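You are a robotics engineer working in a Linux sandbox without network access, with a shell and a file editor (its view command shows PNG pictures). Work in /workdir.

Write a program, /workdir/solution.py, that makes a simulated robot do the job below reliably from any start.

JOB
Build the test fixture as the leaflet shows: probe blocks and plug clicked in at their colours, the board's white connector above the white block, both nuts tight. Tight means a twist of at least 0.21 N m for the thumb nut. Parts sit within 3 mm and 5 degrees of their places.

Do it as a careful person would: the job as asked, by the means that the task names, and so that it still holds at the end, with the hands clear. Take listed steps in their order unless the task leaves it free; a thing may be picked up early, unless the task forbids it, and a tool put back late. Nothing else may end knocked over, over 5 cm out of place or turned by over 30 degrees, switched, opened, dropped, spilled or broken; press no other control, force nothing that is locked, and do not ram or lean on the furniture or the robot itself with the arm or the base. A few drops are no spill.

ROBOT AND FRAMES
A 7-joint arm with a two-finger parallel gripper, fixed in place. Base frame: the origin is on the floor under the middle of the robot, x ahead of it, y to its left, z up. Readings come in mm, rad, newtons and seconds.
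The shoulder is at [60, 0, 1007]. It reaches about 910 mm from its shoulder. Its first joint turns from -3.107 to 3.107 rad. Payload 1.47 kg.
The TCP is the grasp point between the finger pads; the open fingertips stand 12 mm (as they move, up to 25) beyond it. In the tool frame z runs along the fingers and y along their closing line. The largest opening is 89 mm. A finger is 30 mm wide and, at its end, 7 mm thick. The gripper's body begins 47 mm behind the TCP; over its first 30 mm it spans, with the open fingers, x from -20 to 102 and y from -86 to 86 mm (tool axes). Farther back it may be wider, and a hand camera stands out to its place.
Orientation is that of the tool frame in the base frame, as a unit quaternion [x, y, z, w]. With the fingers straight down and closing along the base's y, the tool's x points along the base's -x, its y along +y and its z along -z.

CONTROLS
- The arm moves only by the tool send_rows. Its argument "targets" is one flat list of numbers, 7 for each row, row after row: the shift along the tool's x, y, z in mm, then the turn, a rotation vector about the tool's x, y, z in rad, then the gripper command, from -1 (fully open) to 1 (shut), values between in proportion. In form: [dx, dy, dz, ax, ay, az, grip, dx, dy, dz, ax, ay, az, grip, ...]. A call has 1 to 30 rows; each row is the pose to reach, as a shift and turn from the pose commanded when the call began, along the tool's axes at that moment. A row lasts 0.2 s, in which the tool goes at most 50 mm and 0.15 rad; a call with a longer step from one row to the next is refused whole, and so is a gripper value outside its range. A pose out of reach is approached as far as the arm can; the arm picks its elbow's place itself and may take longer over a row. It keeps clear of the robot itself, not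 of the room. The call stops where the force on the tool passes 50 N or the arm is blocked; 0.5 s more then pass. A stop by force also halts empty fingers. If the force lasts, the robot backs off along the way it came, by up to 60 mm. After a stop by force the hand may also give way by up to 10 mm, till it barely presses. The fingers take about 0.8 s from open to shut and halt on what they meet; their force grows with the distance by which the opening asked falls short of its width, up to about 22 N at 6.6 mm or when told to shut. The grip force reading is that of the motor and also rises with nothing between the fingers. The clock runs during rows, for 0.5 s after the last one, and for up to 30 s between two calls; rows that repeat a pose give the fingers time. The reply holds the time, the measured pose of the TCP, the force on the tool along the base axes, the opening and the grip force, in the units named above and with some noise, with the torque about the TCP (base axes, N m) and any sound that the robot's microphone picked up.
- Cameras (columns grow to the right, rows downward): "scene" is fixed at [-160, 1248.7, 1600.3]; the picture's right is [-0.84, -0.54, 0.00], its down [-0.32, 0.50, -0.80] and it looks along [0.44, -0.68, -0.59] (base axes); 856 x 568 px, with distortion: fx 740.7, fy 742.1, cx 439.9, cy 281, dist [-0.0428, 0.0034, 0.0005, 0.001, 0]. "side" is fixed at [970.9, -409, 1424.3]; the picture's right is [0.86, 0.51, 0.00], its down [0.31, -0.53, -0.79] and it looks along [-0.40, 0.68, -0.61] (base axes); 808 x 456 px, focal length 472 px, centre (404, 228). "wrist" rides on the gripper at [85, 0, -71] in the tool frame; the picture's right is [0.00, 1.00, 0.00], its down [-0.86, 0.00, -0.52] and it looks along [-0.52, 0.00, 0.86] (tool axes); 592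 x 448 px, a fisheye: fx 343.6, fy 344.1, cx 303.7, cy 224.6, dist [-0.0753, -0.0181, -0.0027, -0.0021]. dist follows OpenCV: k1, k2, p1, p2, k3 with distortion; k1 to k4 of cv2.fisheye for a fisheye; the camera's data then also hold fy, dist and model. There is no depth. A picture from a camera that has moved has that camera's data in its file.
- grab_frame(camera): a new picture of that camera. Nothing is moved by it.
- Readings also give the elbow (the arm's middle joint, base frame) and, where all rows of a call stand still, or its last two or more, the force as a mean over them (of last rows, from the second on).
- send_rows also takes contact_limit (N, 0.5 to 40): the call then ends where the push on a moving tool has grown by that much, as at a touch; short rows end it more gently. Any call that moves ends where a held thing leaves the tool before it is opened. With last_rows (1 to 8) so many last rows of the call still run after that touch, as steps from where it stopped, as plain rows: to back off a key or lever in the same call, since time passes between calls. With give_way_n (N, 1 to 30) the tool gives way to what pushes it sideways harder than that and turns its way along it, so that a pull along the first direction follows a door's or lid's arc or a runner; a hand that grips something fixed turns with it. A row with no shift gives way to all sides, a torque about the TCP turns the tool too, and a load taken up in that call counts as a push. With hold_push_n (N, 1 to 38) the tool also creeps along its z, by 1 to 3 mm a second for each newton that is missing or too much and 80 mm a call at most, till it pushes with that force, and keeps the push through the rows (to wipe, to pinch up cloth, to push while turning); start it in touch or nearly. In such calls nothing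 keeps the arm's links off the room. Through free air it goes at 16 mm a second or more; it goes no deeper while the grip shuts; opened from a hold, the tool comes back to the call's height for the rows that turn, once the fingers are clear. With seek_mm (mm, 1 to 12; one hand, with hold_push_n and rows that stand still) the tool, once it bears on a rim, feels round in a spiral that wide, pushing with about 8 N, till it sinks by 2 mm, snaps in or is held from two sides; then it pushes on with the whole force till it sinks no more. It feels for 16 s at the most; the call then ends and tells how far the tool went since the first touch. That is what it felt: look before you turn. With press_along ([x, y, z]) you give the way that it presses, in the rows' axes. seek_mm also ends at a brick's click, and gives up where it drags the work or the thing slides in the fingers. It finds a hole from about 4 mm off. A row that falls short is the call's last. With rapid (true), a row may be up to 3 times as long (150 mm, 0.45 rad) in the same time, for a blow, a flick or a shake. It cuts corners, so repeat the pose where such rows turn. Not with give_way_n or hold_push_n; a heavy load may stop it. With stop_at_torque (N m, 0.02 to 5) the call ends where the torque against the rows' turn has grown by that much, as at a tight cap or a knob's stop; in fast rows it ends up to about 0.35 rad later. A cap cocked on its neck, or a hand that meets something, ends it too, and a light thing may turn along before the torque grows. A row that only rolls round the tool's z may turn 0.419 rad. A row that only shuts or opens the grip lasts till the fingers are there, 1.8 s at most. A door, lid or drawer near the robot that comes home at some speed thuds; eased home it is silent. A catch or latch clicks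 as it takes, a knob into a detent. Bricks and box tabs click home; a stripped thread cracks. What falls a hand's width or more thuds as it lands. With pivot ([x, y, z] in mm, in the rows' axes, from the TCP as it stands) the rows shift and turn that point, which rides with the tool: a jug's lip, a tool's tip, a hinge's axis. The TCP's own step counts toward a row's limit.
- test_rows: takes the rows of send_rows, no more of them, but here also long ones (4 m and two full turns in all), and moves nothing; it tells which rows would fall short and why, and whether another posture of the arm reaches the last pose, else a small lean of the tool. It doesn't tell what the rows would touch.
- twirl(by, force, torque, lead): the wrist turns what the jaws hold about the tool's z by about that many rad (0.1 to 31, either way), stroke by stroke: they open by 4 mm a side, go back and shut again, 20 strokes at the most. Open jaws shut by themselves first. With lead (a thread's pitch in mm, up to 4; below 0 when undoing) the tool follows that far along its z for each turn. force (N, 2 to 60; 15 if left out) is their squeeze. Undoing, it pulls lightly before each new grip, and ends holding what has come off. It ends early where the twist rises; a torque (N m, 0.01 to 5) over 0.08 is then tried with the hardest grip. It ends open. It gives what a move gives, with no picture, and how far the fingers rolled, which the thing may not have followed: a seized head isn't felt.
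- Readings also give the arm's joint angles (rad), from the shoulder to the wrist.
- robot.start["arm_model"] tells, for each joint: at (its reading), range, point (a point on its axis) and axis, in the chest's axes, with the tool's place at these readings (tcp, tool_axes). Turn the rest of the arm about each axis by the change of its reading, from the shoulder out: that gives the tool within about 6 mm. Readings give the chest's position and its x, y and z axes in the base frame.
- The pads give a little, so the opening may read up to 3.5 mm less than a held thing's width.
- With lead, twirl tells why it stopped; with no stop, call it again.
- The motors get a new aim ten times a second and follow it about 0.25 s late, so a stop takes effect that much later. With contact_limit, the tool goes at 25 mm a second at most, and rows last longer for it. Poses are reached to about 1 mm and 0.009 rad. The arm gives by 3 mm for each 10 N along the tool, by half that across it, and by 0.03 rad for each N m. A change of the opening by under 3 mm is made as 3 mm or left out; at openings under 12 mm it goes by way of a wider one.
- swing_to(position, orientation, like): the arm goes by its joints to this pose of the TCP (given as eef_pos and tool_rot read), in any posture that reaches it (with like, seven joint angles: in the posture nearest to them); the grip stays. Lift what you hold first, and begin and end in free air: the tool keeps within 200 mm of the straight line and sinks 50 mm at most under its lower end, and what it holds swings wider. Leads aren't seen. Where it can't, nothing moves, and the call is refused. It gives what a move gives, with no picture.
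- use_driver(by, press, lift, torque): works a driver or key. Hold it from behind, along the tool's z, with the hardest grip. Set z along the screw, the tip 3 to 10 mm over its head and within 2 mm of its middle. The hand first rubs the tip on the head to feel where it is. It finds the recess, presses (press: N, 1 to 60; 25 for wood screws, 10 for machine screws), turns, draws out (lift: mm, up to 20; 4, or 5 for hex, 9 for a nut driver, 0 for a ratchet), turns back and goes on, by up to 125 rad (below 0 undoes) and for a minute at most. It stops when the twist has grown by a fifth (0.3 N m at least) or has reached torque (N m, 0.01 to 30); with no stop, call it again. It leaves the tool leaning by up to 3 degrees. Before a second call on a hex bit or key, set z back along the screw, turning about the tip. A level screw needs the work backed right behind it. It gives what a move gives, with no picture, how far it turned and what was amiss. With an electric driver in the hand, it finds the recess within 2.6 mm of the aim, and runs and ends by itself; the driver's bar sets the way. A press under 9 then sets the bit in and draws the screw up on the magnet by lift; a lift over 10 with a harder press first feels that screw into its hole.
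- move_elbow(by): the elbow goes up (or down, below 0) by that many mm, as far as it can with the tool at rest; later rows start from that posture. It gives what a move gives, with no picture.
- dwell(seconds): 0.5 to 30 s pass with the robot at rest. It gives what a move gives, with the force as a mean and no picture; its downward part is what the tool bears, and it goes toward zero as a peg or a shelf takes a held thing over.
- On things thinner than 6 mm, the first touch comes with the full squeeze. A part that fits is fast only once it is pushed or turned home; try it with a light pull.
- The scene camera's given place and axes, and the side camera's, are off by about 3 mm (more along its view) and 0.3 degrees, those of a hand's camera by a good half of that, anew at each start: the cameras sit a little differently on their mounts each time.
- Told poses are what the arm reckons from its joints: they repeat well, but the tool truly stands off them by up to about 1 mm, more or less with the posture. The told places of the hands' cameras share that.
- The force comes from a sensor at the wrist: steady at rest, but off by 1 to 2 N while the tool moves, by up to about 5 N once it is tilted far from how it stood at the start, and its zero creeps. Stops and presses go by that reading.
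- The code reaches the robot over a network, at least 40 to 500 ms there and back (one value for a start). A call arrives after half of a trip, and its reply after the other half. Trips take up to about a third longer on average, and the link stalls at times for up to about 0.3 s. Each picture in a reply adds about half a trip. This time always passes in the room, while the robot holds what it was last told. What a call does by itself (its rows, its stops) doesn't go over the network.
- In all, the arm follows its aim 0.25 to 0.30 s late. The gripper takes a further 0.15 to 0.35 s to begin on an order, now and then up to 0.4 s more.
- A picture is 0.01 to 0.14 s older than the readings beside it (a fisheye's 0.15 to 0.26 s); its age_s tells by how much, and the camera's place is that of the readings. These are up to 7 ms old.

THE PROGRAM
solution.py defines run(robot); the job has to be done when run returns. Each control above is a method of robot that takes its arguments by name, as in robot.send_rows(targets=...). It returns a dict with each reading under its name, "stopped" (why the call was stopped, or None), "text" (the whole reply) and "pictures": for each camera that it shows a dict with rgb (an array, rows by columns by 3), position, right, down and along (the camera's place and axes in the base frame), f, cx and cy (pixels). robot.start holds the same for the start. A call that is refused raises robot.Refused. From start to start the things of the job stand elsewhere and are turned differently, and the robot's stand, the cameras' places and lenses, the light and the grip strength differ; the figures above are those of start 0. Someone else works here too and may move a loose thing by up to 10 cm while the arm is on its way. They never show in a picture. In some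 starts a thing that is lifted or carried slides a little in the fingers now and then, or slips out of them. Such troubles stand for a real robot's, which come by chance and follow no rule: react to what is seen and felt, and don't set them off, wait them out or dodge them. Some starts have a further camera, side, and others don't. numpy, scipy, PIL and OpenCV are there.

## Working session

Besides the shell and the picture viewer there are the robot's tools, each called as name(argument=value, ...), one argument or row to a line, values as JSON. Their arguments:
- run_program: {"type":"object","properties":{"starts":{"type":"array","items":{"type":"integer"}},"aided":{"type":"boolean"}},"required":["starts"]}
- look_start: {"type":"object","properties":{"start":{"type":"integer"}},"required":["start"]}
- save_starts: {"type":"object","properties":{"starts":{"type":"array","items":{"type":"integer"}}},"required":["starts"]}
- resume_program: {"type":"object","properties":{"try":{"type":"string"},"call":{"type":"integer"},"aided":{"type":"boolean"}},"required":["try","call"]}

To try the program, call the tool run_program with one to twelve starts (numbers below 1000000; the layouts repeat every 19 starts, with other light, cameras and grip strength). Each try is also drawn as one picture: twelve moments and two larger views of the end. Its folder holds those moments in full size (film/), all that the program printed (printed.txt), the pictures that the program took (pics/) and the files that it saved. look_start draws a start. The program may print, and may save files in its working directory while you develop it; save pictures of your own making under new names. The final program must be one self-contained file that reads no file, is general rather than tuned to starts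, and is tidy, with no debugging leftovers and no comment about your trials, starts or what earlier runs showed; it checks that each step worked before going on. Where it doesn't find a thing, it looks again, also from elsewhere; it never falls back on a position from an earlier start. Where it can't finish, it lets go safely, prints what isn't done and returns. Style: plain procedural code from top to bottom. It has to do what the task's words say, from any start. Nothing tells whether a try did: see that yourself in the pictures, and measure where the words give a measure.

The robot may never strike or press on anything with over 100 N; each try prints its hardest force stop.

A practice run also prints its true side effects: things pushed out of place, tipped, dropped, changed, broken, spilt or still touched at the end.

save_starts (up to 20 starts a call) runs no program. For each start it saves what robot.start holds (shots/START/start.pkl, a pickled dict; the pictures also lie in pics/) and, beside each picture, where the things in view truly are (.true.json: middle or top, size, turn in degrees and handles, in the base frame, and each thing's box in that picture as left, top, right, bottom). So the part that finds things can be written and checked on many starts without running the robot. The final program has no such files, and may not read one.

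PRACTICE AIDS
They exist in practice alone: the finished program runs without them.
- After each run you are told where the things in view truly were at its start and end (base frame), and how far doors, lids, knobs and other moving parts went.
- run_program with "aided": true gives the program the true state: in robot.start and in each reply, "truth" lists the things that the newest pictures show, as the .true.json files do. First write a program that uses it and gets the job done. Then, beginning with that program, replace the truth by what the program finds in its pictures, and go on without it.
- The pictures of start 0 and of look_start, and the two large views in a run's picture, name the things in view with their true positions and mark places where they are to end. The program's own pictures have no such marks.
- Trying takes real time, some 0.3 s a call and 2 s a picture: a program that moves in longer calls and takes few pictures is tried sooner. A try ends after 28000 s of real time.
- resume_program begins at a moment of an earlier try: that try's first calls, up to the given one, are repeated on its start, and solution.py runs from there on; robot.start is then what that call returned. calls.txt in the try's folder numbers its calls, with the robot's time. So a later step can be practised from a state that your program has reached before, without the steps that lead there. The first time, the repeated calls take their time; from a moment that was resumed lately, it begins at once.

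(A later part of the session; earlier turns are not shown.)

```bash
cd /workdir && cat src/f_room.py src/g_grasp.py; cat tmp/tail.py; cat tmp/ev.py; cat tmp/logs.py
```

```text
# ---------------------------------------------------------------- obstacles, as maps of heights

def flat_map(height):
    return np.full((2 * MAP_CELLS + 1, 2 * MAP_CELLS + 1), height, np.float32)


def cells_of(points):
    return (points[..., :2] - S.shoulder[:2]) / CELL + MAP_CELLS


def stamp(heights, solids, at):
    """Raises the map to the tops of these solids."""
    for solid in solids:
        if not solid.hole:
            points = carry(at, solid.points)
            mask = np.zeros(heights.shape, np.uint8)
            cv2.fillConvexPoly(mask, cv2.convexHull(np.int32(16 * cells_of(points))), 1, shift=4)
            inside = cv2.dilate(mask, np.ones((3, 3), np.uint8)) > 0
            heights[inside] = np.maximum(heights[inside], points[:, 2].max())


def clearance(heights, points):
    """By how much the points pass over what the map holds."""
    column, row = np.clip(np.round(cells_of(points)).astype(int), 0, 2 * MAP_CELLS).T
    return (points[:, 2] - heights[row, column]).min()


@lru_cache(None)
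def hand_points(inner, outer):
    """Points all over the gripper, with its fingers at both of two openings, in the tool's frame."""
    points = []
    for solid in fingers(inner) + fingers(outer) + PALM + HAND_BODY:
        low, high = solid.points.min(0), solid.points.max(0)
        spacing = 4 if high[2] > -20 else 8 if high[2] > -60 else 14
        grid = np.stack(np.meshgrid(*[np.linspace(a, b, int((b - a) / spacing) + 2) for a, b in zip(low, high)]), -1)
        points.append(grid[((grid == low) | (grid == high)).any(-1)])
    return np.vstack(points)


def find_leaflet(views):
    """The pose of the middle of the leaflet's lower edge, or None."""
    grid = flat_grid(S.shoulder, MAP_CELLS * CELL, CELL)
    white, mat = (from_above(views, paint, grid, TABLE) for paint in ("white", "mat"))
    spots = np.array([around(angle, out, TABLE) for angle in np.arange(-2, 2, 0.012) for out in range(400, 950, 6)])
    along = np.linspace(-200, 200, 11)
    probes = ((white, along + 7j), (white, along + 40j), (mat, along - 7j),
              (mat, np.array([-220 + 5j, 220 + 5j])), (white, np.array([-202 + 8j, 202 + 8j])))
    best, found = 3.2, None
    for turn in np.arange(-0.7, 0.7, 0.025):
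        yaws = bearing(spots.T) + turn - np.pi / 2
        answer = 0
        for plan, offsets in probes:
            shifts = np.exp(1j * yaws)[:, None] * offsets
            answer = answer + sample(plan, cells_of(spots[:, None, :2] + np.dstack([shifts.real, shifts.imag]))).mean(1)
        if answer.max() > best:
            best, found = answer.max(), pose(spots[answer.argmax()], yaws[answer.argmax()] * UP)
    return found


def map_room():
    """S.solid holds what is known to stand on the bench, S.wide what travel has to pass over."""
    S.solid, S.wide = flat_map(TABLE), flat_map(TABLE + CLUTTER)
    if S.leaflet is not None:
        slabs = [box((450, 215 - 15 * k), 0, 26 * (k + 1), at=(0, 100 + 7.5 * k)) for k in range(10)]
        for heights in (S.solid, S.wide):
            stamp(heights, slabs, S.leaflet)
    stamp(S.solid, [rod(190, 0, 400)], pose((*S.shoulder[:2], TABLE)))
    if S.base is not None:
        stamp(S.wide, [box((280, 100), 0, POST_TOP + 3), box((290, 164), 0, 45)], S.base)
        stamp(S.solid, [*SHAPES["base"].solids, box((130, 39), 0, 11), box((43, 19), 0, 11, at=PLUG_AT)], S.base)
        for name, place in S.placed:
            stamp(S.solid, SHAPES[name].solids + EXTRAS.get(name, ()), S.base @ place)


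def map_clutter(views, name, part):
    """How high things may stand round a part: as high as no view shows the mat behind them."""
    middle = np.round(cells_of(part[:3, 3])).astype(int).clip(100, 2 * MAP_CELLS - 100)
    grid = flat_grid(S.shoulder[:2] + (middle - MAP_CELLS) * CELL, 100 * CELL, CELL)
    levels = np.arange(3, CLUTTER, 6.0)
    free = np.zeros((len(levels), *grid.shape[:2]), bool)
    for view in views:
        own = covered(view, SHAPES[name].solids + EXTRAS.get(name, ()), part, 3)
        empty = np.maximum(cv2.blur(paint_of(view, "mat"), (3, 3)), own)
        _, labels, sizes, _ = cv2.connectedComponentsWithStats(np.uint8(paint_of(view, "white") > 0.5))
        long = np.hypot(sizes[:, 2], sizes[:, 3]) > 100
        holder = cv2.dilate(np.float32(long[labels] & (labels > 0)), np.ones((5, 5)))
        for k, level in enumerate(levels):
            pixels = project(view, np.dstack([grid, np.full(grid.shape[:2], TABLE + level)]))
            free[k] |= sample(np.maximum(empty, holder * (level > HOLDER_HEIGHT)) * view.open, pixels) > 0.4
    heights = flat_map(TABLE + CLUTTER)
    if S.base is not None:
        heights[on_base(flat_grid(S.shoulder, MAP_CELLS * CELL, CELL))] = TABLE
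    window = heights[middle[1] - 100:middle[1] + 101, middle[0] - 100:middle[0] + 101]
    window[:] = np.minimum(window, TABLE + np.where(free, 0, levels[:, None, None] + 3).max(0))
    return heights


def on_base(places, margin=0):
    local = (places[..., :2] - S.base[:2, 3]) @ S.base[:2, :2]
    return (np.abs(local) < np.array([125, 62]) + margin).all(-1)


# ---------------------------------------------------------------- travel

def arc(begin, end):
    """Poses in polar form from begin to end, a row apart."""
    change = np.abs(end - begin)
    far = np.hypot(change[0] * max(begin[1], end[1]), change[1])
    turned = abs(end[0] - begin[0] + end[5] - begin[5]) + norm(change[3:5])
    turned += change[0] * max(norm(begin[3:5]), norm(end[3:5]))
    count = int(max(1, np.ceil(far / 42), np.ceil(turned / 0.135)))
    return [begin + (end - begin) * k / count for k in range(1, count + 1)]


def way_to(goal):
    """Poses that lead round the robot and over all obstacles to a place straight above goal."""
    begin, end = polar(S.aim), polar(goal)
    if abs(begin[5]) > 2.4 and begin[5] * S.joints[6] > 0:
        begin[5] -= 2 * np.pi * np.sign(begin[5])
    body = hand_points(int(S.width), int(max(S.width, FULL_OPENING * (1 - S.grip) / 2)))
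    if S.held:
        body = np.vstack([body, carry(S.held.pose, SHAPES[S.held.name].points)])
    for inner in (np.inf, 560, 440):
        corners = [begin, *[np.r_[p[0], min(p[1], inner), p[2:]] for p in (begin, end) if p[1] > inner], end]
        path = np.array([begin] + [p for a, b in zip(corners, corners[1:]) for p in arc(a, b)])
        path[1:-1, 2] = min(begin[2], end[2])
        need = path[:, 2] + [max(0, HEADROOM - clearance(S.wide, carry(from_polar(*p), body))) for p in path]
        apart = np.abs(np.subtract.outer(*[np.arange(len(path))] * 2))
        path[:, 2] = (need - 24 * np.maximum(apart - 1, 0)).max(1)
        aims = [from_polar(*p) for p in path]
        if all(posture(aim) is not None for aim in aims[::-4]):
            return aims
    raise Trouble("no free way was found")


def travel(goal):
    """Goes to a pose in free air and comes to rest there."""
    raise_elbow()
    for _ in range(3):
        aims = way_to(goal)
        if aims[0][2, 3] > S.aim[2, 3] + 1:
            move(aims[0])
        stopped = follow(aims[1:] + aims[-1:])
        if not stopped:
            if aims[-1][2, 3] > goal[2, 3] + 0.1:
                move(goal)
            return
        if "force" in stopped:
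            break
        raise_elbow()
    raise Trouble(f"the arm stopped on its way: {stopped}")


def in_reach(goal):
    """Whether the open hand can be at goal, clear of everything."""
    return clearance(S.wide, carry(goal, hand_points(89, 89))) > 10 and posture(goal) is not None


# ---------------------------------------------------------------- looking

def snap():
    """A picture of the wrist camera, once the arm is at rest."""
    send([S.aim] * 2)
    return view_of(S.robot.grab_frame(camera="wrist")["pictures"]["wrist"])


def camera_over(place, yaw, lean):
    """The tool pose that puts the camera at place."""
    tool = hand_down(0, yaw, lean)
    return nudged(tool, place - carry(tool, MOUNT[:3, 3]))


def views_from(poses, count):
    """Pictures from the first count of these poses that can be reached."""
    views = []
    set_opening(FULL_OPENING, wait=False)
    for goal in poses:
        if len(views) < count and in_reach(goal):
            try:
                travel(goal)
                views.append(snap())
            except Trouble:
                pass
    return views


def look_at(place):
    """Two close views of a place, from different sides."""
    poses, heading, out = [], bearing(place), distance_out(place)
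    for side, back in ((55, 0), (-55, 0), (110, 30), (-110, 30), (0, 90), (110, 120), (-110, 120), (0, 180)):
        stand = np.clip(out, 375, 770) - back
        lens = around(heading + side / stand, stand, TABLE + LOOK_HEIGHT)
        lean = np.clip(-0.35 - np.arctan2(out - stand, LOOK_HEIGHT), -0.7, 0)
        poses.append(camera_over(lens, heading, lean))
    return views_from(poses, 2)


def survey(shift):
    """Looks down on all of the mat that is within reach. shift (rad) moves the viewpoints."""
    scene = view_of(S.robot.grab_frame(camera="scene")["pictures"]["scene"])
    mat = np.float32(teal(tints(scene.image)))
    spread = np.array([[x, y, 0] for x in range(-90, 91, 30) for y in range(-90, 91, 30)])
    poses = []
    for out, lean, angles in ((420, -0.45, range(-105, 106, 30)), (650, -0.55, range(100, -101, -20))):
        for angle in np.radians(angles) + shift:
            if sample(mat, project(scene, around(angle, out - 30, TABLE) + spread)[None]).mean() > 0.1:
                poses.append(camera_over(around(angle, out, TABLE + SURVEY_HEIGHT), angle, lean))
    S.survey = views_from(poses, len(poses))


def measure_base():
    """Finds the base, and fits its pose together with the wrist camera's seat to views all round."""
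    for shift in (0, 0.17, -0.08):
        survey(shift)
        if S.leaflet is None:
            S.leaflet = find_leaflet(S.survey)
        found = find("base", S.survey, S.shoulder, 950)
        if not found or found[0][1] < 0.4:
            continue
        S.base = pose((*found[0][0][:2, 3], TABLE + BASE_HEIGHT), yaw_of(found[0][0]) * UP)
        map_room()
        middle = S.base[:3, 3]
        poses = [hand_down(middle + height * UP, bearing(middle) + spin, lean) for spin, lean, height in
                 ((-2.4, -0.1, 160), (-1.2, -0.3, 190), (0, -0.5, 170), (1.2, 0, 155), (2.4, -0.2, 190),
                  (1.8, 0, 230), (0.6, 0, 230), (-0.6, 0, 230), (-1.8, 0, 230))]
        views = views_from(poses, 5) + best_views(S.survey, middle, 3)
        S.base, score = fit(SHAPES["base"], S.base, views, (10, 10, 0.03, 2e-4, 2e-4, 0.1),
                            (12, 8, 5, 3, 3, 2, 2, 2), others=placed_shapes(), mount=True)
        if score > 0.55 and len(views) > 4:
            return map_room()
    raise Stuck("the fixture's base was not found")


def placed_shapes():
    return [(SHAPES[name], S.base @ place) for name, place in S.placed]


def loose_parts(name, views, middle, half):
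    return [(at, score) for at, score in find(name, views, middle, half) if not on_base(at[:3, 3])]


def locate(name):
    """The pose of a loose part of this name, and the close views that show it."""
    for shift, doubt in ((None, 0), (0.17, 0.06), (-0.08, 0.12)):
        if shift is not None:
            survey(shift)
        if shift is not None or name not in S.leads:
            found = loose_parts(name, S.survey, S.shoulder, 950)
            S.leads[name] = [at[:3, 3] for at, score in found[:4] if score > 0.45]
        while S.leads[name]:
            lead = S.leads[name].pop(0)
            for _ in range(2):
                views = look_at(lead)
                found = loose_parts(name, views, lead, 190) if len(views) == 2 else []
                for at, score in found:
                    if score > SURE.get(name, 0.72) - doubt and norm((at[:3, 3] - lead)[:2]) < 45:
                        return refit(name, at, views), views
                aside = [at[:3, 3] for at, score in found if score > 0.55 and norm((at[:3, 3] - lead)[:2]) >= 45]
                if not aside:
                    break
                lead = aside[0]
    raise Stuck(f"no {name} was found")


def free_spot():
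    """The place of the mat, within easy reach, that has most room round it."""
    survey(0)
    grid = flat_grid(S.shoulder, MAP_CELLS * CELL, CELL)
    bare = (from_above(S.survey, "mat", grid, TABLE) > 0.4) & (S.wide <= TABLE + CLUTTER)
    room = cv2.distanceTransform(cv2.medianBlur(np.uint8(bare), 3), cv2.DIST_L2, 5) * CELL
    merit = np.minimum(room, 170) - np.maximum(np.abs(norm(grid - S.shoulder[:2]) - 560) - 60, 0)
    return np.r_[grid[np.unravel_index(merit.argmax(), merit.shape)], TABLE]


def base_has_moved(view):
    """Whether a picture shows the base at another place than where it was measured."""
    others = placed_shapes() + ([(SHAPES[S.held.name], S.tool @ S.held.pose)] if S.held else [])
    _, unmoved = fit(SHAPES["base"], S.base, [view], (0.5, 0.5, 0.03, 2e-4, 2e-4, 0.003), (3, 2), others)
    return unmoved < 0.6 and any(score > max(unmoved + 0.2, 0.45) and norm(gap(at, S.base)[0][:2]) > 4
                                 for at, score in find("base", [view], S.base[:3, 3], 150, tries=3))

# ---------------------------------------------------------------- choosing a grasp

@lru_cache(None)
def grasps_of(name):
    """Ways to hold a part, the firmest first: a cost, the tool's pose in the part's frame, the width."""
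    grasps = []
    for turn, width, half, low, high, extra in GRIPS[name]:
        face = np.stack(np.meshgrid(np.linspace(-half, half, int(half) + 1), [0],
                                    np.linspace(low, high, int(high - low) + 2)), -1).reshape(-1, 3)
        offsets = np.arange(-90, 91, 10) if half > 50 else np.arange(-12, 13, 4)
        for lean, offset, depth in product(np.arange(-12, 5) * np.pi / 24, offsets, np.arange(high - 20, high + 6, 1.5)):
            tool = hand_down((offset, 0, depth), 0, lean) @ pose((0, 0, -fingertip(width)))
            on_pad = carry(inverse(tool), face)
            inside = np.minimum(15 - np.abs(on_pad[:, 0]), fingertip(width) - on_pad[:, 2])
            touch = (inside > 0.5) & (on_pad[:, 2] > fingertip(width) - 22)
            on_board = name == "board" and half < 50 and depth - 15 * abs(np.sin(lean)) < low - 2
            if touch.any() and inside[touch].max() > 2.5 and not on_board:
                span = norm(np.ptp(face[touch], axis=0))
                cost = (extra + 2 * abs(lean) + 12 / inside[touch].max() + 6 / (span + 1)
                        + abs(on_pad[touch, 0].mean()) / 10 + (face[touch, 0].mean() / (span + 5)) ** 2
                        + abs(offset) / 60 + abs(depth - high + 12) / 40)
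                grasps.append((cost, pose(turn=turn * UP) @ tool, width))
    return sorted(grasps, key=lambda grasp: grasp[0])


def turns_about(name):
    """The turns about its own axis that leave a part as it is."""
    count = 24 if name in ROUND else 1 if name == "board" else 2
    return [pose(turn=2 * np.pi * k / count * UP) for k in range(count)]


def arm_cost(tool, rise):
    """How awkward it is for the arm to be at this pose and to rise from it."""
    joints = posture(tool)
    if joints is None or posture(raised(tool, rise)) is None:
        return np.inf
    return 0.05 * abs(joints[6]) + 0.5 * (abs(joints[6]) > 2.75) + 0.5 * abs(joints[2])


def cheapest(options, rise):
    """Of (cost, tool pose, opening), the one that costs least with the arm's trouble added."""
    best = (np.inf, None, None)
    bounds = [cost + 0.05 * abs(polar(tool)[5]) for cost, tool, _ in options]
    for k in np.argsort(bounds)[:8]:
        cost, tool, opening = options[k]
        if bounds[k] < best[0]:
            best = min(best, (cost + arm_cost(tool, rise), tool, opening), key=lambda option: option[0])
    return best


def possible(tool):
    return tool[2, 2] < -0.3 and distance_out(carry(tool, (0, 0, -WRIST_BACK))) < WRIST_REACH


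def ways_to_take(name, part, grasp, width, clutter, avoid):
    """The tool poses that have this grasp on a part, each with a cost and an opening."""
    ends = [part, part @ pose(turn=(np.pi, 0, 0))] if name in ROUND and abs(part[2, 2]) < 0.5 else [part]
    ways = []
    for tool in filter(possible, [end @ turn @ grasp for end in ends for turn in turns_about(name)]):
        cost = 2 * (1 + tool[2, 2]) + 2 * any(norm(gap(tool, other)[1]) < 0.4 for other in avoid)
        for spare, extra in ((16, 0), (8, 0.4)):
            points = carry(tool, hand_points(width, width + spare))
            if clearance(S.solid, points) > 0.9:
                snag = max(0, 0.5 - clearance(clutter, points))
                ways.append((cost + extra + min(snag, 1) + snag / 4, tool, width + spare))
                if not snag:
                    break
    return ways


def ways_to_set(goals, grasp, width, heights):
    """The tool poses that hold a part at one of the goals with this grasp and have room to let go."""
    return [(0, tool, width + RELEASE) for tool in filter(possible, [goal @ grasp for goal in goals])
            if clearance(heights, carry(tool, hand_points(width, width + RELEASE))) > 1.2]


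def choose_grasp(name, part, clutter, goals, heights, avoid):
    """How to take a part from among clutter and set it down at one of the goals among heights, or None.

    Grasps near the tool poses in avoid have failed and are kept for last."""
    best, plan = 14, None
    for cost, grasp, width in grasps_of(name):
        if cost > best:
            break
        sets = ways_to_set(goals, grasp, width, heights)
        takes = ways_to_take(name, part, grasp, width, clutter, avoid) if sets else []
        takes = [way for way in takes if cost + way[0] < best]
        take_cost, take, opening = cheapest(takes, 70)
        set_cost, tool, _ = cheapest(sets, 125) if cost + take_cost < best else (np.inf, None, None)
        if cost + take_cost + set_cost < best:
            best = cost + take_cost + set_cost
            plan = SimpleNamespace(take=take, opening=opening, width=width, held=inverse(grasp),
                                   goal=tool @ inverse(grasp), cost=best)
    return plan


# ======== dev tail
import sys as _sys, time as _time, pickle as _pk
_sys.path.insert(0,'/workdir/tmp')
from harness import Spy
TN={'base':'fixture base','plug':'orange coding plug','brass spacer':'short brass spacer','carrier':'brown carrier plate','pin':'locating pin','board':'sample board','black spacer':'long black spacer','clear plate':'clear pressure plate','nut':'thumb nut',**{c+' block':c+' probe block' for c in SOCKETS}}
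_LOG=[]; _STATE=[]
def log(*a):
    if not _LOG: _LOG.append(open('log.txt','w'))
    print(f"[{S.robot.n} {S.robot.last.get('time_s',0):.0f}s]",*a,file=_LOG[0],flush=True)
def _true(name,at):
    c=[t for t in S.robot.truth or [] if t['name']==TN[name]]
    if not c: return 'no truth'
    t=min(c,key=lambda t:norm(np.array(t['centre'])-at[:3,3]))
    return f"err {at[:3,3]-t['centre']} tilt {np.degrees(np.arccos(min(1,abs(at[2,2])))):.0f}/{t['tilt']} dyaw {0 if name in ROUND else (np.degrees(yaw_of(at))-t['yaw']+90)%180-90:.1f}"
def _keep(what,**k):
    _STATE.append(dict(what=what,pic=len(S.robot.meta)-1,call=S.robot.n,base=S.base,placed=list(S.placed),mount=S.mount_error,leaflet=S.leaflet,held=None if not S.held else dict(vars(S.held)),**k)); _pk.dump(_STATE,open('state.pkl','wb'))
def _wrap(name,after=None,before=None,tag=None):
    f=globals()[name]
    def g(*a,**k):
        old=S.robot.tag
        if tag: S.robot.tag=tag(*a)
        b=before(*a,**k) if before else None
        try: r=f(*a,**k)
        except Trouble as t:
            log('!!',name,t); raise
        finally: S.robot.tag=old
        if after: after(r,b,*a,**k)
        return r
    globals()[name]=g
def _st(): r=S.robot.last; return f"F {np.array(r['force'])} w {S.width} {(r.get('stopped') or '')[:90]} {r.get('heard') or ''}"
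def _rel(): return '' if not S.held or S.base is None else f"part {carry(inverse(S.base),(S.tool@S.held.pose)[:3,3])}"
_wrap('survey',lambda r,b,*a:log('survey',len(S.survey)),tag=lambda *a:'survey')
_wrap('measure_base',lambda r,b:(log('base',S.base[:3,3],_true('base',raised(S.base,33)),'leaflet',None if S.leaflet is None else S.leaflet[:2,3]),_keep('base')),tag=lambda:'base')
_wrap('locate',lambda r,b,n:(log('located',n,r[0][:3,3],_true(n,r[0])),_keep('located',name=n,part=r[0])),tag=lambda n:'look '+n)
_wrap('choose_grasp',lambda p,b,n,*a:log('plan',None if p is None else f"cost {p.cost:.1f} w {p.width}/{p.opening} tip {carry(inverse(p.held),(0,0,fingertip(p.width)))} lean {np.degrees(np.arccos(np.clip(-p.held[2,2],-1,1))):.0f} spin {polar(p.take)[5]:.1f} t {_time.process_time()-b:.1f}"),lambda *a:_time.process_time())
_wrap('refit',lambda r,b,n,p,v:len(v)>2 and (log('refit',gap(p,r)[0],_true(n,r),f'hover {fit(SHAPES[n],p,v[-1:],(2,2,1,.02,.02,.03),(5,3,2))[1]:.2f}'),_keep('hover',name=n,part=r)))
_wrap('take',lambda r,b,*a:log('taken',_st()),tag=lambda n,*a:'hover '+n)
def _lih(r,b):
    d=inverse(b)@S.held.pose
    log('inhand',_true(S.held.name,S.tool@b),'' if np.allclose(b,S.held.pose) else f'SLID {S.held.pose[:3,3]-b[:3,3]} {np.degrees(turn_of(d))} '+_true(S.held.name,S.tool@S.held.pose)); _keep('inhand',before=b)
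_wrap('look_in_hand',_lih,lambda:S.held.pose.copy(),tag=lambda:'held '+S.held.name)
_wrap('feel',lambda r,b,*a,**k:log('  feel',f'left {r:.1f}',_rel(),_st()))
_wrap('press',lambda r,b,*a,**k:log('  press',_rel(),_st()))
_wrap('tighten',lambda r,b,*a:log('tighten',r)); _wrap('round_nut',lambda r,b,*a:log('round nut',r[:3,3],f'lean {np.degrees(np.arccos(min(1,-r[2,2]))):.1f}'))
_note=note
def note(r):
    if 'rolled' in r.get('text',''): log('  twirl',np.array(r['eef_pos']),r['force'],r['ft_torque'],r.get('stopped'),r.get('heard'),{k:v for k,v in r.items() if 'roll' in k})
    if r.get('heard') not in (None,'snap') or (r.get('stopped') and not any(k in r['stopped'] for k in('as much as was asked','it sank','torque asked'))): log('  !! reply',r.get('heard'),r.get('stopped'),r['eef_pos'])
    return _note(r)
_wrap('seen_in_place',lambda r,b,n,g:(log('seen',f'{r[1]:.2f}',*gap(g,r[0]),_true(n,g)),_keep('seen',name=n,goal=g)),tag=lambda n,g:'done '+n)
_wrap('base_has_moved',lambda r,b,v:r and log('BASE MOVED')); _wrap('free_spot',lambda r,b:log('free spot',r)); _wrap('look_at',lambda r,b,p:log('look',p[:2].round(),len(r)))
_wrap('travel'); _wrap('insert'); _wrap('set_down',lambda r,b,*a:log('set down'))
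_wrap('build_in',lambda r,b,n,p:log('== done',n))
_run=run
def run(robot):
    spy=Spy(robot); S.robot=spy; t0=_time.time()
    _run(spy)
    print('calls',spy.n,'pics',len(spy.meta),'time',spy.last.get('time_s'),'real',round(_time.time()-t0))
import sys; sys.path.insert(0,'/workdir/tmp')
from harness import *
exec(source()); S.mount_error=np.eye(4); S.width=89
TN={'base':'fixture base','plug':'orange coding plug','brass spacer':'short brass spacer','carrier':'brown carrier plate','pin':'locating pin','board':'sample board','black spacer':'long black spacer','clear plate':'clear pressure plate','nut':'thumb nut',**{c+' block':c+' probe block' for c in SOCKETS}}
def views_of(D):
    for d in D:
        S.width=d['r'].get('width',89); S.tool=pose(d['r']['eef_pos'],Rotation.from_quat(d['r']['tool_rot']).as_rotvec()); d['v']=view_of(d['c'])
    return D
def things(D):
    T=[]
    for d in D:
        for t in d['truth'] or []:
            if not any(t['name']==u['name'] and norm(np.array(t['centre'])-u['centre'])<3 for u in T): T.append(t)
    return T
def err(name,at,T):
    c=[t for t in T if t['name']==TN[name]]
    if not c: return None,np.array([999,0,0]),0,0
    t=min(c,key=lambda t:norm(np.array(t['centre'])-at[:3,3])); e=at[:3,3]-t['centre']+(33*UP if name=='base' else 0)
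    per=360 if name in('base','board') else 180
    dy=0 if name in ROUND else (np.degrees(yaw_of(at))-t['yaw']+per/2)%per-per/2
    return t,e,dy,np.degrees(np.arccos(min(1,abs(at[2,2]))))-t['tilt']
def draw(v,shape,at,others=(),sc=3,pad=25,size=None):
    P,sl,off,w,ag=edges_in(v,shape,at,2,others); uv=project(v,P); al=project(v,carry(at,shape.points))
    lo=np.clip(al.min(0)-pad,0,[560,420]).astype(int); hi=np.clip(al.max(0)+pad,lo+10,v.image.shape[1::-1]).astype(int)
    if size: sc=min(size/(hi-lo))
    im=cv2.resize(v.image[lo[1]:hi[1],lo[0]:hi[0]].clip(0,255).astype(np.uint8),None,fx=sc,fy=sc,interpolation=cv2.INTER_CUBIC)
    for p,a,ww in zip(uv,ag,w):
        col=((255,255,0) if ww>.2 else (120,120,120)) if np.isnan(a) else (0,255,0) if a>.5 else (255,0,255)
        cv2.circle(im,tuple(((p-lo+.5)*sc).astype(int)),1,col,-1)
    if size:
        o=np.zeros((size,size,3),np.uint8); o[:im.shape[0],:im.shape[1]]=im[:size,:size]; return o
    return im
def sheet(ims,cols,f='/workdir/tmp/v.png'):
    ims=list(ims)
    while len(ims)%cols: ims.append(ims[0]*0)
    cv2.imwrite(f,np.vstack([np.hstack(ims[i:i+cols]) for i in range(0,len(ims),cols)])[...,::-1])
def label(im,s): cv2.putText(im,s,(2,12),0,.42,(255,255,0)); return im
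RUNS=[f'runs/009_start{k}' for k in(19,20,21,23,28,30)]+[f'runs/011_start{k}' for k in(22,24,26,27,29)]
def load_some(d,idx):
    import json
    meta=pickle.load(open(d+'/meta.pkl','rb'))
    fs=[f for f in sorted(glob.glob(d+'/pics/*.png'),key=lambda f:int(f.split('/')[-1].split('_')[0])) if not f.split('/')[-1].startswith('000')]
    fs=fs[len(fs)-len(meta):] if len(fs)>len(meta) else fs; out=[]
    for i in (idx if not callable(idx) else [k for k,m in enumerate(meta) if idx(k,m)]):
        c=json.load(open(fs[i][:-3]+'json'))
        for k in('position','right','down','along','dist'):
            if k in c: c[k]=np.array(c[k],float)
        c['rgb']=cv2.imread(fs[i])[...,::-1].copy(); out.append(dict(meta[i],c=c,file=fs[i],i=i))
    return views_of(out)
def restore(st):
    S.base,S.placed,S.mount_error,S.leaflet=st['base'],st['placed'],st['mount'],st['leaflet']
def states(d): return pickle.load(open(d+'/state.pkl','rb'))
import sys,re,glob,collections
seen=collections.defaultdict(list); hov=collections.defaultdict(list)
for d in sys.argv[1:]:
    name=None; L=open(d+'/log.txt').read().splitlines(); out=[]; looks=0
    for l in L:
        m=re.search(r'located ([a-z ]+) \[',l)
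        if m: name=m.group(1)
        m=re.search(r'seen ([\d.]+) \[([^\]]*)\]',l)
        if m: seen[name].append((float(m.group(1)),round(max(abs(float(x)) for x in m.group(2).split()),1)))
        m=re.search(r'hover ([\d.]+)',l)
        if m: hov[name].append(float(m.group(1)))
        flag=any(k in l for k in('!!','SLID','BASE','free spot','set down','None','tighten False')) or bool('survey' in l and name)
        m=re.search(r'plan cost ([\d.]+)',l); flag|=bool(m and float(m.group(1))>4)
        m=re.search(r'(inhand|refit .*\]) err \[([^\]]*)\] tilt (\d+)/(\d+)',l)
        if m:
            e=max(abs(float(x)) for x in m.group(2).split()); t=int(m.group(4)); t=min(t,180-t)
            flag|=(2<e<60) or abs(t-int(m.group(3)))>3 and e<60
        flag|='press' in l and 'it sank and bears again' not in l or ('press' in l and ('block' in name or name=='plug') and 'snap' not in l)
        if flag: out.append(f'   {name}: '+re.sub(r'; the commanded.*','',re.sub(r' +',' ',l))[:190])
    print(d,L[-1][:40],'presses',sum('press' in l for l in L),'inhand',sum('inhand' in l for l in L)); print('\n'.join(out[:25]))
for n in seen: print(f'{n:13s} seen min {min(seen[n])} maxoff {max(o for s,o in seen[n])} hover min {min(hov[n])}')
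```

```bash
cd /workdir && for s in 80 39 76; do echo "== $s"; head -c 3500 runs/017_start$s/log.txt | cut -c1-220; cat runs/017_start$s/printed.txt | head -8 | cut -c1-400; done
```

```text
== 80
[35 47s] survey 10
[51 79s] base [650.18  68.8  772.  ] err [ 0.18 -0.2   0.  ] tilt 0/0 dyaw 0.1 leaflet [697.91 355.29]
[58 93s] look [ 656. -149.] 2
[58 93s] located plug [ 656.07 -148.85  753.11] err [0.07 0.15 0.11] tilt 0/0 dyaw 0.2
[58 93s] plan cost 1.3 w 38/54 tip [ 0.  0. -1.] lean 0 spin 1.5 t 0.3
[61 99s] refit [-0.06 -0.1   0.15] err [0.02 0.06 0.26] tilt 0/0 dyaw 0.2 hover 0.97
[64 104s]   feel left -0.8  F [-0.2  0.3  0.2] w 54.0  
[66 107s] taken F [-1.1 -0.3 -0.4] w 38.0  
[70 114s] inhand err [ 0.03 -0.05 -0.13] tilt 0/0 dyaw -0.1 
[76 122s]   feel left 14.1 part [-88.07 -46.04  23.06] F [0.  0.2 0.2] w 38.0 stopped in row 7: the force on the tool changed by as much as was asked; the commanded pos 
[77 128s]   press part [-88.23 -45.86  15.06] F [-0.5 -0.1  0.7] w 38.0 stopped in row 5: it sank and bears again, or is held from two sides; the commanded pose i snap
[83 135s] seen 0.99 [-0.32  0.14  0.39] [0. 0. 0.] err [-0.04  0.53  0.01] tilt 0/1 dyaw 0.1
[83 135s] == done plug
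[89 145s] look [308. 204.] 2
[89 145s] located red block [308.02 203.4  759.14] err [0.02 0.4  0.14] tilt 0/0 dyaw 0.2
[89 145s] plan cost 2.3 w 34/50 tip [ 0.  0. -8.] lean 0 spin -0.8 t 0.6
[96 154s] refit [-0.11  0.07  0.19] err [-0.09  0.47  0.33] tilt 0/0 dyaw 0.2 hover 0.95
[99 159s]   feel left 0.5  F [-0.2  0.1  0. ] w 50.1  
[101 163s] taken F [0.  0.3 0. ] w 34.1  
[105 168s] inhand err [-0.43 -0.52  0.23] tilt 0/0 dyaw 0.0 
[111 176s]   feel left 10.8 part [-50.76  -0.2   25.83] F [-0.3 -0.1  0.1] w 34.1 stopped in row 8: the force on the tool changed by as much as was asked; the commanded pos 
[112 179s]   press part [-51.26  -0.    21.33] F [-0.1  0.2  1.6] w 34.1 stopped in row 5: it sank and bears again, or is held from two sides; the commanded pose i snap
[118 186s] seen 0.89 [-0.22 -0.4   0.13] [ 0.   -0.01 -0.  ] err [0.54 0.32 0.01] tilt 0/0 dyaw 0.1
[118 186s] == done red block
[124 195s] look [386. 170.] 2
[124 195s] located yellow block [386.27 169.94 759.1 ] err [ 0.27 -0.06  0.1 ] tilt 0/0 dyaw -0.1
[124 195s] plan cost 2.3 w 34/50 tip [ 0.  0. -8.] lean 0 spin -1.0 t 0.5
[127 201s] refit [-0.16  0.08  0.18] err [0.11 0.02 0.28] tilt 0/0 dyaw -0.1 hover 0.94
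[130 206s]   feel left 0.3  F [0.3 0.4 0.4] w 50.1  
[132 209s] taken F [ 0.2  0.5 -0.3] w 34.1  
[136 214s] inhand err [0.09 0.42 0.48] tilt 0/0 dyaw -0.2 
[142 222s]   feel left 10.8 part [-16.82   0.2   25.78] F [ 0.  -0.2  0. ] w 34.1 stopped in row 9: the force on the tool changed by as much as was asked; the commanded pos 
[143 232s]   press part [-17.87  -0.08  21.4 ] F [ 0.4 -0.1  1.3] w 34.1 stopped in row 5: it sank and bears again, or is held from two sides; the commanded pose i snap
[149 239s] seen 0.93 [-0.22 -0.28  0.59] [-0.01  0.01 -0.01] err [-0.04 -0.03  0.  ] tilt 0/0 dyaw 0.1
[149 239s] == done yellow block
[156 251s] look [201. 381.] 2
[156 251s] located blue block [201.12 380.95 759.1 ] err [ 0.12 -0.05  0.1 ] tilt 0/0 dyaw 0.3
[156 251s] plan cost 2.4 w 34/50 tip [ 0.  0. -8.] lean 0 spin -0.9 t 0.5
[163 260s] refit [-0.16 -0.18  0.19] err [-0.04 -0.23  0.28] tilt 0/0 dyaw 0.2 hover 0.94
[166 265s]   feel left -0.2  F [0.2 0.7 0. ] w 50.1  
[168 268s] taken F [ 0.1  0.4 -0.4] w 34.1  
[172 275s] inhand err [-0.41 -0.06  0.38] tilt 0/0 dyaw 0.2 
[178 284s]   feel left 10.9 part [17.27 -0.43 25.88] F [-0.7  0.2  0.5] w 34.1 stopped in row 9: the force on the tool changed by as much as was asked; the commanded pos 
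[179 287s]   press part [16.76  0.
the arm stopped: fell short; trying again
the white block was not gripped as planned; trying again
the white block was not gripped as planned; trying again
the white block was not gripped as planned; trying again
the white block was not gripped as planned; trying again
the white block was not gripped as planned; trying again
Stopped: the white block could not be fitted. Not done: white block, brass spacer, brass spacer, carrier, pin, pin, board, black spacer, black spacer, clear plate, nut, nut
calls 812 pics 223 time 1137.0 real 1305
== 39
[34 43s] survey 10
[49 73s] base [548.49 268.78 772.  ] err [-0.51 -0.22 -0.  ] tilt 0/0 dyaw 0.1 leaflet [736.4  305.37]
[56 86s] look [611. 172.] 2
[62 92s] look [591. -60.] 2
[68 98s] look [606. -38.] 2
[102 137s] survey 10
[108 146s] look [611. 172.] 2
[142 185s] survey 10
[149 196s] look [611. 172.] 2
[149 196s] located plug [610.87 171.35 753.12] err [-0.13  0.35  0.12] tilt 0/0 dyaw 0.3
[149 196s] plan cost 1.3 w 38/54 tip [ 0.  0. -1.] lean 0 spin 0.6 t 0.5
[157 206s] refit [ 0.1  -0.45  0.38] err [-0.03 -0.1   0.5 ] tilt 0/0 dyaw -0.1 hover 0.97
[160 211s]   feel left 0.7  F [0.2 0.6 0.5] w 53.9  
[162 214s] taken F [-0.1  0.1 -0.1] w 38.1  
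[166 219s] inhand err [-0.33 -0.08  0.3 ] tilt 0/0 dyaw -0.1 
[170 225s]   feel left 12.8 part [-88.33 -45.78  21.81] F [-0.2  0.2  1.4] w 38.1 stopped in row 9: the force on the tool changed by as much as was asked; the commanded pos 
[171 234s]   press part [-88.32 -45.6   15.41] F [0.5 0.1 1.1] w 38.1 stopped in row 5: it sank and bears again, or is held from two sides; the commanded pose i snap
[177 240s] seen 0.99 [ 0.3  0.  -0.1] [ 0. -0. -0.] err [-0.32  0.05 -0.01] tilt 0/1 dyaw 0.1
[177 240s] == done plug
[183 250s] look [284. 371.] 2
[183 250s] located red block [284.25 370.94 759.12] err [ 0.25 -0.06  0.12] tilt 0/0 dyaw 0.2
[183 250s] plan cost 2.9 w 34/50 tip [ 0.  0. -8.] lean 0 spin 0.7 t 0.8
[190 258s] refit [ 0.39 -0.73  0.12] err [ 0.65 -0.8   0.24] tilt 0/0 dyaw 0.1 hover 0.96
[193 263s]   feel left -0.7  F [0.1 0.4 0.4] w 49.9  
[195 266s] taken F [-0.1  0.5 -0.1] w 34.1  
[200 276s] inhand err [0.29 0.54 0.74] tilt 0/0 dyaw 0.3 
[206 285s]   feel left 7.7 part [-51.9    0.1   22.74] F [1.2 2.3 1.1] w 34.1 stopped in row 11: the force on the tool changed by as much as was asked; the commanded po 
[207 287s]   press part [-52.02   0.06  21.34] F [-11.4  -3.3  25.3] w 34.1  snap
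[219 308s] look [-145.  927.] 2
[226 316s] look [-12. 802.] 2
[251 351s] survey 7
[258 362s] look [-19. 800.] 2
[281 394s] survey 7
[287 406s] look [-18. 801.] 2
[293 412s] look [-145.  926.] 2
the arm stopped: fell short; trying again
Stopped: no red block was found. Not done: red block, yellow block, blue block, white block, brass spacer, brass spacer, carrier, pin, pin, board, black spacer, black spacer, clear plate, nut, nut
calls 295 pics 81 time 415.4 real 519
== 76
[31 45s] survey 9
[46 78s] base [585.57 359.03 771.98] err [ 0.57  0.03 -0.02] tilt 0/0 dyaw -0.4 leaflet [746.23 415.19]
[53 94s] look [546. 115.] 2
[53 94s] located plug [545.97 115.58 753.18] err [-0.03 -0.42  0.18] tilt 0/0 dyaw 0.0
[53 94s] plan cost 1.4 w 38/54 tip [ 0.  0. -1.] lean 0 spin -1.1 t 0.5
[57 101s] refit [-0.51  0.14  0.4 ] err [-0.54 -0.29  0.58] tilt 0/0 dyaw -0.3 hover 0.99
[60 106s]   feel left -0.3  F [-0.1 -0.1  0. ] w 54.0  
[62 109s] taken F [-0.1  0.  -0.4] w 38.1  
[66 114s] inhand err [ 0.14 -0.05  0.38] tilt 0/1 dyaw -0.4 
[72 122s]   feel left 14.8 part [-88.21 -45.45  23.79] F [ 0.2  0.  -0.3] w 38.1 stopped in row 7: the force on the tool changed by as much as was asked; the commanded pos 
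[73 126s]   press part [-88.59 -45.78  15.3 ] F [-0.4  0.   0.9] w 38.1 stopped in row 5: it sank and bears again, or is held from two sides; the commanded pose i snap
[79 133s] seen 0.97 [-0.4   0.51  0.92] [ 0. -0. -0.] err [-0.01 -0.65 -0.02] tilt 0/0 dyaw -0.4
[79 133s] == done plug
[85 145s] look [280. 437.] 2
[85 145s] located red block [279.27 436.7  759.12] err [ 0.27 -0.3   0.12] tilt 0/0 dyaw 0.5
[85 145s] plan cost 2.3 w 34/50 tip [ 0.  0. -8.] lean 0 spin -0.4 t 0.6
[92 154s] refit [-0.09 -0.53  0.28] err [ 0.18 -0.83  0.4 ] tilt 0/0 dyaw -0.2 hover 0.93
[95 160s]   feel left -0.1  F [-0.1 -0.1  0. ] w 50.5  
[97 163s] taken F [ 0.  -0.1 -0.5] w 34.0  
[101 168s] inhand err [-0.76  0.12  0.91] tilt 0/0 dyaw -0.2 
[107 177s]   feel left 10.3 part [-51.65   0.44  25.31] F [-0.5 -0.4 -0.3] w 34.0 stopped in row 9: the force on the tool changed by as much as was asked; the commanded pos 
[108 186s]   press part [-51.7   -0.02  20.94] F [0.4 1.1 0.3] w 34.0 stopped in row 5: it sank and bears again, or is held from two sides; the commanded pose i snap
[114 193s] seen 0.90 [-0.48 -0.18  0.56] [-0.  0. -0.] err [-0.34  0.07 -0.02] tilt 0/0 dyaw 0.6
[114 193s] == done red block
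[120 202s] look [417. 262.] 2
[120 202s] located yellow block [416.11 262.38 761.13] err [ 0.11 -0.62  2.13] tilt 0/0 dyaw 0.1
[120 202s] plan cost 2.3 w 34/50 tip [ 0.  0. -8.] lean 0 spin -0.0 t 0.5
[129 214s] refit [ 0.11 -0.19  0.1 ] err [ 0.23 -0.8   2.23] tilt 0/0 dyaw 0.1 hover 0.92
[132 219s]   feel left -0.8  F [-0.4  0.1 -0.1] w 50.0  
[134 222s] taken F [-0.2  0.1 -0.6] w 34.0  
[138 227s] inhand err [-0.32 -0.16  1.83] tilt 0/0 dyaw -0.2 
[144 237s]   feel left 9.4 part [-17.42   0.4   24.44] F [-0.5  0.1  0.5] w 34.0 stopped in row 10: the force on the tool changed by as much as was asked; the commanded po 
[145 246s]   press part [-17.77  -0.22  22.96] F [0.2 1.2 0. ] w 34.0 stopped in row 5: it sank and bears again, or is held from two sides; the commanded pose i snap
[151 253s] seen 0.93 [-0.55 -0.32  0.86] [ 0.    0.01 -0.  ] err [ 0.6   0.04 -0.02] tilt 0/0 dyaw 0.6
[151 253s] == done yellow block
[157 264s] look [242. 671.] 2
[157 264s] located blue block [242.42 669.61 759.1 ] err [-0.58 -0.39  0.1 ] tilt 0/0 dyaw -0.0
[157 264s] plan cost 2.4 w 34/50 tip [ 0.  0. -8.] lean 0 spin 0.2 t 0.6
[165 274s] refit [ 0.41 -0.18  0.22] err [-0.18 -0.58  0.32] tilt 0/0 dyaw -0.0 hover 0.95
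[168 279s]   feel left -0.3  F [-0.5 -0.1  0. ] w 50.0  
[170 283s] taken F [-0.4 -0.1 -0.2] w 34.0  
[174 288s] inhand err [ 0.09 -0.02  1.42] tilt 0/1 dyaw 0.3 SLID [-0.07 -0.11 -3.74] [  0.03 -12.49   0.02] err [ 0.18 -0.16  5.16] tilt 13/1 dyaw 0.4
[181 298s]   feel left 15.4 part [16.81  0.33 30.37] F [-0.2 -0.1  0.5] w 34.0 stopped in row 
the blue block did not go in; trying again
no free way was found; trying again
no free way was found; trying again
no free way was found; trying again
no free way was found; trying again
no free way was found; trying again
Stopped: the blue block could not be fitted. Not done: blue block, white block, brass spacer, brass spacer, carrier, pin, pin, board, black spacer, black spacer, clear plate, nut, nut
The hand could not be withdrawn: no free way was found.
```

```bash
cd /workdir && ls runs/017_start39 | head; sed -n 204,214p runs/017_start39/calls.txt | cut -c1-700; cat tmp/harness.py; grep -n "press" runs/017_start*/log.txt | grep -v "it sank" | cut -c1-200
```

```text
calls.txt
film
film.png
log.txt
meta.pkl
pics
printed.txt
solution.py
state.pkl
204 281.0 s send_rows
205 281.9 s send_rows
206 284.7 s send_rows
207 287.0 s send_rows
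208 288.8 s send_rows
209 289.9 s send_rows
210 291.0 s move_elbow
211 292.9 s send_rows
212 299.7 s send_rows
213 303.2 s send_rows
214 304.3 s send_rows
import sys, pickle, time, numpy as np, glob
np.set_printoptions(suppress=True,linewidth=200,precision=2)
def source(skip=()):
    return ''.join(open(f).read() for f in sorted(glob.glob('/workdir/src/*.py')) if not any(k in f for k in skip))
class Spy:
    def __init__(s,robot):
        s._r=robot; s.start=robot.start; s.Refused=robot.Refused; s.last=robot.start; s.meta=[]; s.tag=''; s.truth=robot.start.get('truth'); s.n=0
    def __getattr__(s,name):
        f=getattr(s._r,name)
        def call(**kw):
            r=f(**kw); s.n+=1
            if r.get('truth'): s.truth=r['truth']
            if name=='grab_frame':
                s.meta.append(dict(tag=s.tag,cam=kw['camera'],call=s.n,truth=r.get('truth'),r={k:v for k,v in s.last.items() if k in('eef_pos','tool_rot','width','joint angles','time_s')}))
                pickle.dump(s.meta,open('meta.pkl','wb'))
            elif 'eef_pos' in r: s.last=r
            return r
        return call
def load(d):
    import json,cv2
    meta=pickle.load(open(d+'/meta.pkl','rb')); out=[]
    fs=[f for f in sorted(glob.glob(d+'/pics/*.png'),key=lambda f:int(f.split('/')[-1].split('_')[0])) if not f.split('/')[-1].startswith('000')]
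    fs=fs[len(fs)-len(meta):] if len(fs)>len(meta) else fs
    for m,f in zip(meta,fs):
        c=json.load(open(f[:-3]+'json'))
        for k in('position','right','down','along','dist'):
            if k in c: c[k]=np.array(c[k],float)
        c['rgb']=cv2.imread(f)[...,::-1].copy(); out.append(dict(m,c=c,file=f))
    return out
runs/017_start39/log.txt:28:[207 287s]   press part [-52.02   0.06  21.34] F [-11.4  -3.3  25.3] w 34.1  snap
runs/017_start41/log.txt:38:[175 263s]   press part [-17.59  -0.03  21.22] F [-11.7   7.5  26.4] w 34.1  snap
runs/017_start45/log.txt:29:[140 201s]   press part [-51.31   0.41  21.4 ] F [-4.5 -9.  23. ] w 34.1  snap
runs/017_start48/log.txt:22:[127 178s]   press part [-51.25  -0.03  21.56] F [-11.7   6.   24.3] w 33.9  snap
runs/017_start51/log.txt:22:[129 185s]   press part [-51.6    0.08  20.95] F [-11.1   5.6  24.8] w 34.0  snap
runs/017_start51/log.txt:44:[205 293s]   press part [17.95  0.16 21.38] F [-9.5  1.2 25.6] w 34.0  snap
runs/017_start53/log.txt:63:[276 385s]   press part [51.54  0.47 20.56] F [ -9.7 -10.   24.5] w 34.0  snap
runs/017_start80/log.txt:55:[215 343s]   press part [51.02  0.14 21.45] F [-14.1  -1.4  23.5] w 34.1  snap
```

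```bash
cd /workdir && cat tmp/mk.py && cat > solution.py <<'E'
import numpy as np
def run(robot):
    def show(tag,r): print(tag,r['eef_pos'],r['force'],r['ft_torque'],r.get('heard'),'|',r['text'][:330].replace('\n',' '))
    show('start',robot.start)
    row=[0,0,0,0,0,0,1]
    show('p25',robot.send_rows(targets=row*8,hold_push_n=25,press_along=[0,0,1]))
    show('p1',robot.send_rows(targets=row*6,hold_push_n=1,press_along=[0,0,1]))
    show('still',robot.send_rows(targets=row*2))
    show('feel',robot.send_rows(targets=[v for k in range(1,16) for v in (0,0,k,0,0,0,1)],contact_limit=25))
    show('still',robot.send_rows(targets=row*2))
    show('open',robot.send_rows(targets=[0,0,0,0,0,0,0]))
    show('up',robot.send_rows(targets=[0,0,-10,0,0,0,0,0,0,-20,0,0,0,0]))
E
```

```text
import sys; sys.path.insert(0,'/workdir/tmp')
from harness import source
s=source()
if 'final' not in sys.argv: s+=open('/workdir/tmp/tail.py').read()
for f in sys.argv[1:]:
    if f.endswith('.py'): s+=open(f).read()
open('/workdir/solution.py','w').write(s); compile(s,'solution.py','exec'); print(len(s.splitlines()),'lines')
```

resume_program(
  try="017_start39",
  call=206,
)

```text
start 39: the program ran to its end; ended at 298 s after 7 calls; force stops 0; side effects: none; picture: runs/018_start39/film.png
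truly, at the start (base frame, mm): fixture base middle [549.0, 269.0, 805.0], turned -136.0 degrees; brown carrier plate middle [682.0, -107.0, 744.0], turned -35.0 degrees; sample board middle [800.0, 36.0, 764.0], turned -45.0 degrees; clear pressure plate middle [450.0, 589.0, 757.0], turned -58.0 degrees; short brass spacer middle [241.0, 580.0, 751.0], turned 141.0 degrees; long black spacer middle [133.0, 474.0, 760.0], turned 122.0 degrees; locating pin middle [676.0, 124.0, 752.0], turned -57.0 degrees; short brass spacer middle [193.0, 392.0, 751.0], turned -102.0 degrees; long black spacer middle [418.0, 274.0, 760.0], turned -32.0 degrees; locating pin middle [281.0, 303.0, 752.0], turned 26.0 degrees; red probe block middle [284.0, 371.0, 759.0], turned 100.0 degrees; yellow probe block middle [387.0, 192.0, 759.0], turned -38.0 degrees; blue probe block middle [247.0, 411.0, 759.0], turned -12.0 degrees; white probe block middle [352.0, 129.0, 759.0], turned 0.0 degrees; orange coding plug middle [611.0, 171.0, 753.0], turned 144.0 degrees; thumb nut middle [526.0, -14.0, 748.0], turned 52.0 degrees
truly, at the end (base frame, mm): fixture base middle [549.0, 269.0, 805.0], turned -136.0 degrees; brown carrier plate middle [682.0, -107.0, 744.0], turned -35.0 degrees; sample board middle [800.0, 36.0, 764.0], turned -45.0 degrees; clear pressure plate middle [450.0, 589.0, 757.0], turned -58.0 degrees; short brass spacer middle [241.0, 580.0, 751.0], turned 141.0 degrees; long black spacer middle [133.0, 474.0, 760.0], turned 122.0 degrees; locating pin middle [676.0, 124.0, 752.0], turned -57.0 degrees; short brass spacer middle [193.0, 392.0, 751.0], turned -102.0 degrees; long black spacer middle [418.0, 274.0, 760.0], turned -32.0 degrees; locating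 pin middle [281.0, 303.0, 752.0], turned 26.0 degrees; red probe block middle [585.0, 304.0, 793.0], turned -136.0 degrees; yellow probe block middle [387.0, 192.0, 759.0], turned -38.0 degrees; blue probe block middle [247.0, 411.0, 759.0], turned -12.0 degrees; white probe block middle [352.0, 129.0, 759.0], turned 0.0 degrees; orange coding plug middle [580.0, 363.0, 787.0], turned -136.0 degrees; thumb nut middle [526.0, -14.0, 748.0], turned 52.0 degrees
44, 1.599, 0.349, 0.929, 2.683] elbow: [220.0, 157.0, 1202.2] joints allow a turn about t
p1 [586.2, 305.3, 809.7] [1.6, 3.0, 0.5] [0.12, -0.04, -0.02] None | time_s: 288.9 eef_pos: [586.2, 305.3, 809.7] tool_rot: [-0.377, 0.926, 0.001, 0.001] force: [1.6, 3.0, 0.5] mean force: [0.22, 2.15, 4.12] ft_torque: [0.12, -0.04, -0.02] width: 34.1 gripper_force: 28.7 joint angles: [0.878, 0.688, -0.44, 1.604, 0.347, 0.925, 2.683] elbow: [220.0, 156.9, 1202.9] joints allow a turn about the too
still [586.2, 305.3, 809.7] [1.8, 3.0, 0.6] [0.11, -0.01, -0.01] None | time_s: 290.1 eef_pos: [586.2, 305.3, 809.7] tool_rot: [-0.377, 0.926, 0.001, 0.001] force: [1.8, 3.0, 0.6] mean force: [1.63, 2.95, 0.54] ft_torque: [0.11, -0.01, -0.01] width: 34.1 gripper_force: 28.6 joint angles: [0.878, 0.688, -0.44, 1.604, 0.347, 0.925, 2.683] elbow: [220.0, 156.9, 1202.9] joints allow a turn about the too
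feel [586.2, 305.3, 809.6] [-8.4, -2.2, 23.2] [-0.11, 0.31, 0.01] None | time_s: 293.8 eef_pos: [586.2, 305.3, 809.6] tool_rot: [-0.377, 0.926, 0.001, 0.001] force: [-8.4, -2.2, 23.2] ft_torque: [-0.11, 0.31, 0.01] width: 34.1 gripper_force: 28.3 joint angles: [0.876, 0.691, -0.44, 1.599, 0.349, 0.927, 2.683] elbow: [219.9, 157.0, 1202.1] joints allow a turn about the tool's z of: [0.698, -6.283] che
still [586.2, 305.3, 809.6] [-8.4, -2.4, 23.0] [-0.08, 0.28, 0.01] None | time_s: 294.9 eef_pos: [586.2, 305.3, 809.6] tool_rot: [-0.377, 0.926, 0.001, 0.001] force: [-8.4, -2.4, 23.0] mean force: [-8.39, -2.31, 23.17] ft_torque: [-0.08, 0.28, 0.01] width: 34.1 gripper_force: 27.7 joint angles: [0.876, 0.691, -0.44, 1.6, 0.349, 0.927, 2.683] elbow: [220.1, 157.2, 1202.8] joints allow a turn about the 
open [586.2, 305.2, 809.5] [0.2, 0.1, 0.5] [-0.02, 0.03, 0.0] None | time_s: 297.0 eef_pos: [586.2, 305.2, 809.5] tool_rot: [-0.377, 0.926, 0.001, 0.001] force: [0.2, 0.1, 0.5] mean force: [0.12, 0.45, 0.6] ft_torque: [-0.02, 0.03, 0.0] width: 44.0 gripper_force: 0.0 joint angles: [0.876, 0.688, -0.438, 1.604, 0.347, 0.925, 2.683] elbow: [220.1, 157.2, 1202.8] joints allow a turn about the tool's
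up [585.3, 304.4, 814.6] [0.1, 0.3, 0.2] [-0.06, 0.02, 0.0] None | time_s: 298.1 eef_pos: [585.3, 304.4, 814.6] tool_rot: [-0.378, 0.926, -0.002, -0.001] force: [0.1, 0.3, 0.2] ft_torque: [-0.06, 0.02, 0.0] width: 44.0 gripper_force: 0.1 joint angles: [0.883, 0.681, -0.445, 1.6, 0.337, 0.939, 2.69] elbow: [218.0, 156.1, 1205.0] joints allow a turn about the tool's z of: [0.698, -6.283] chest po
```

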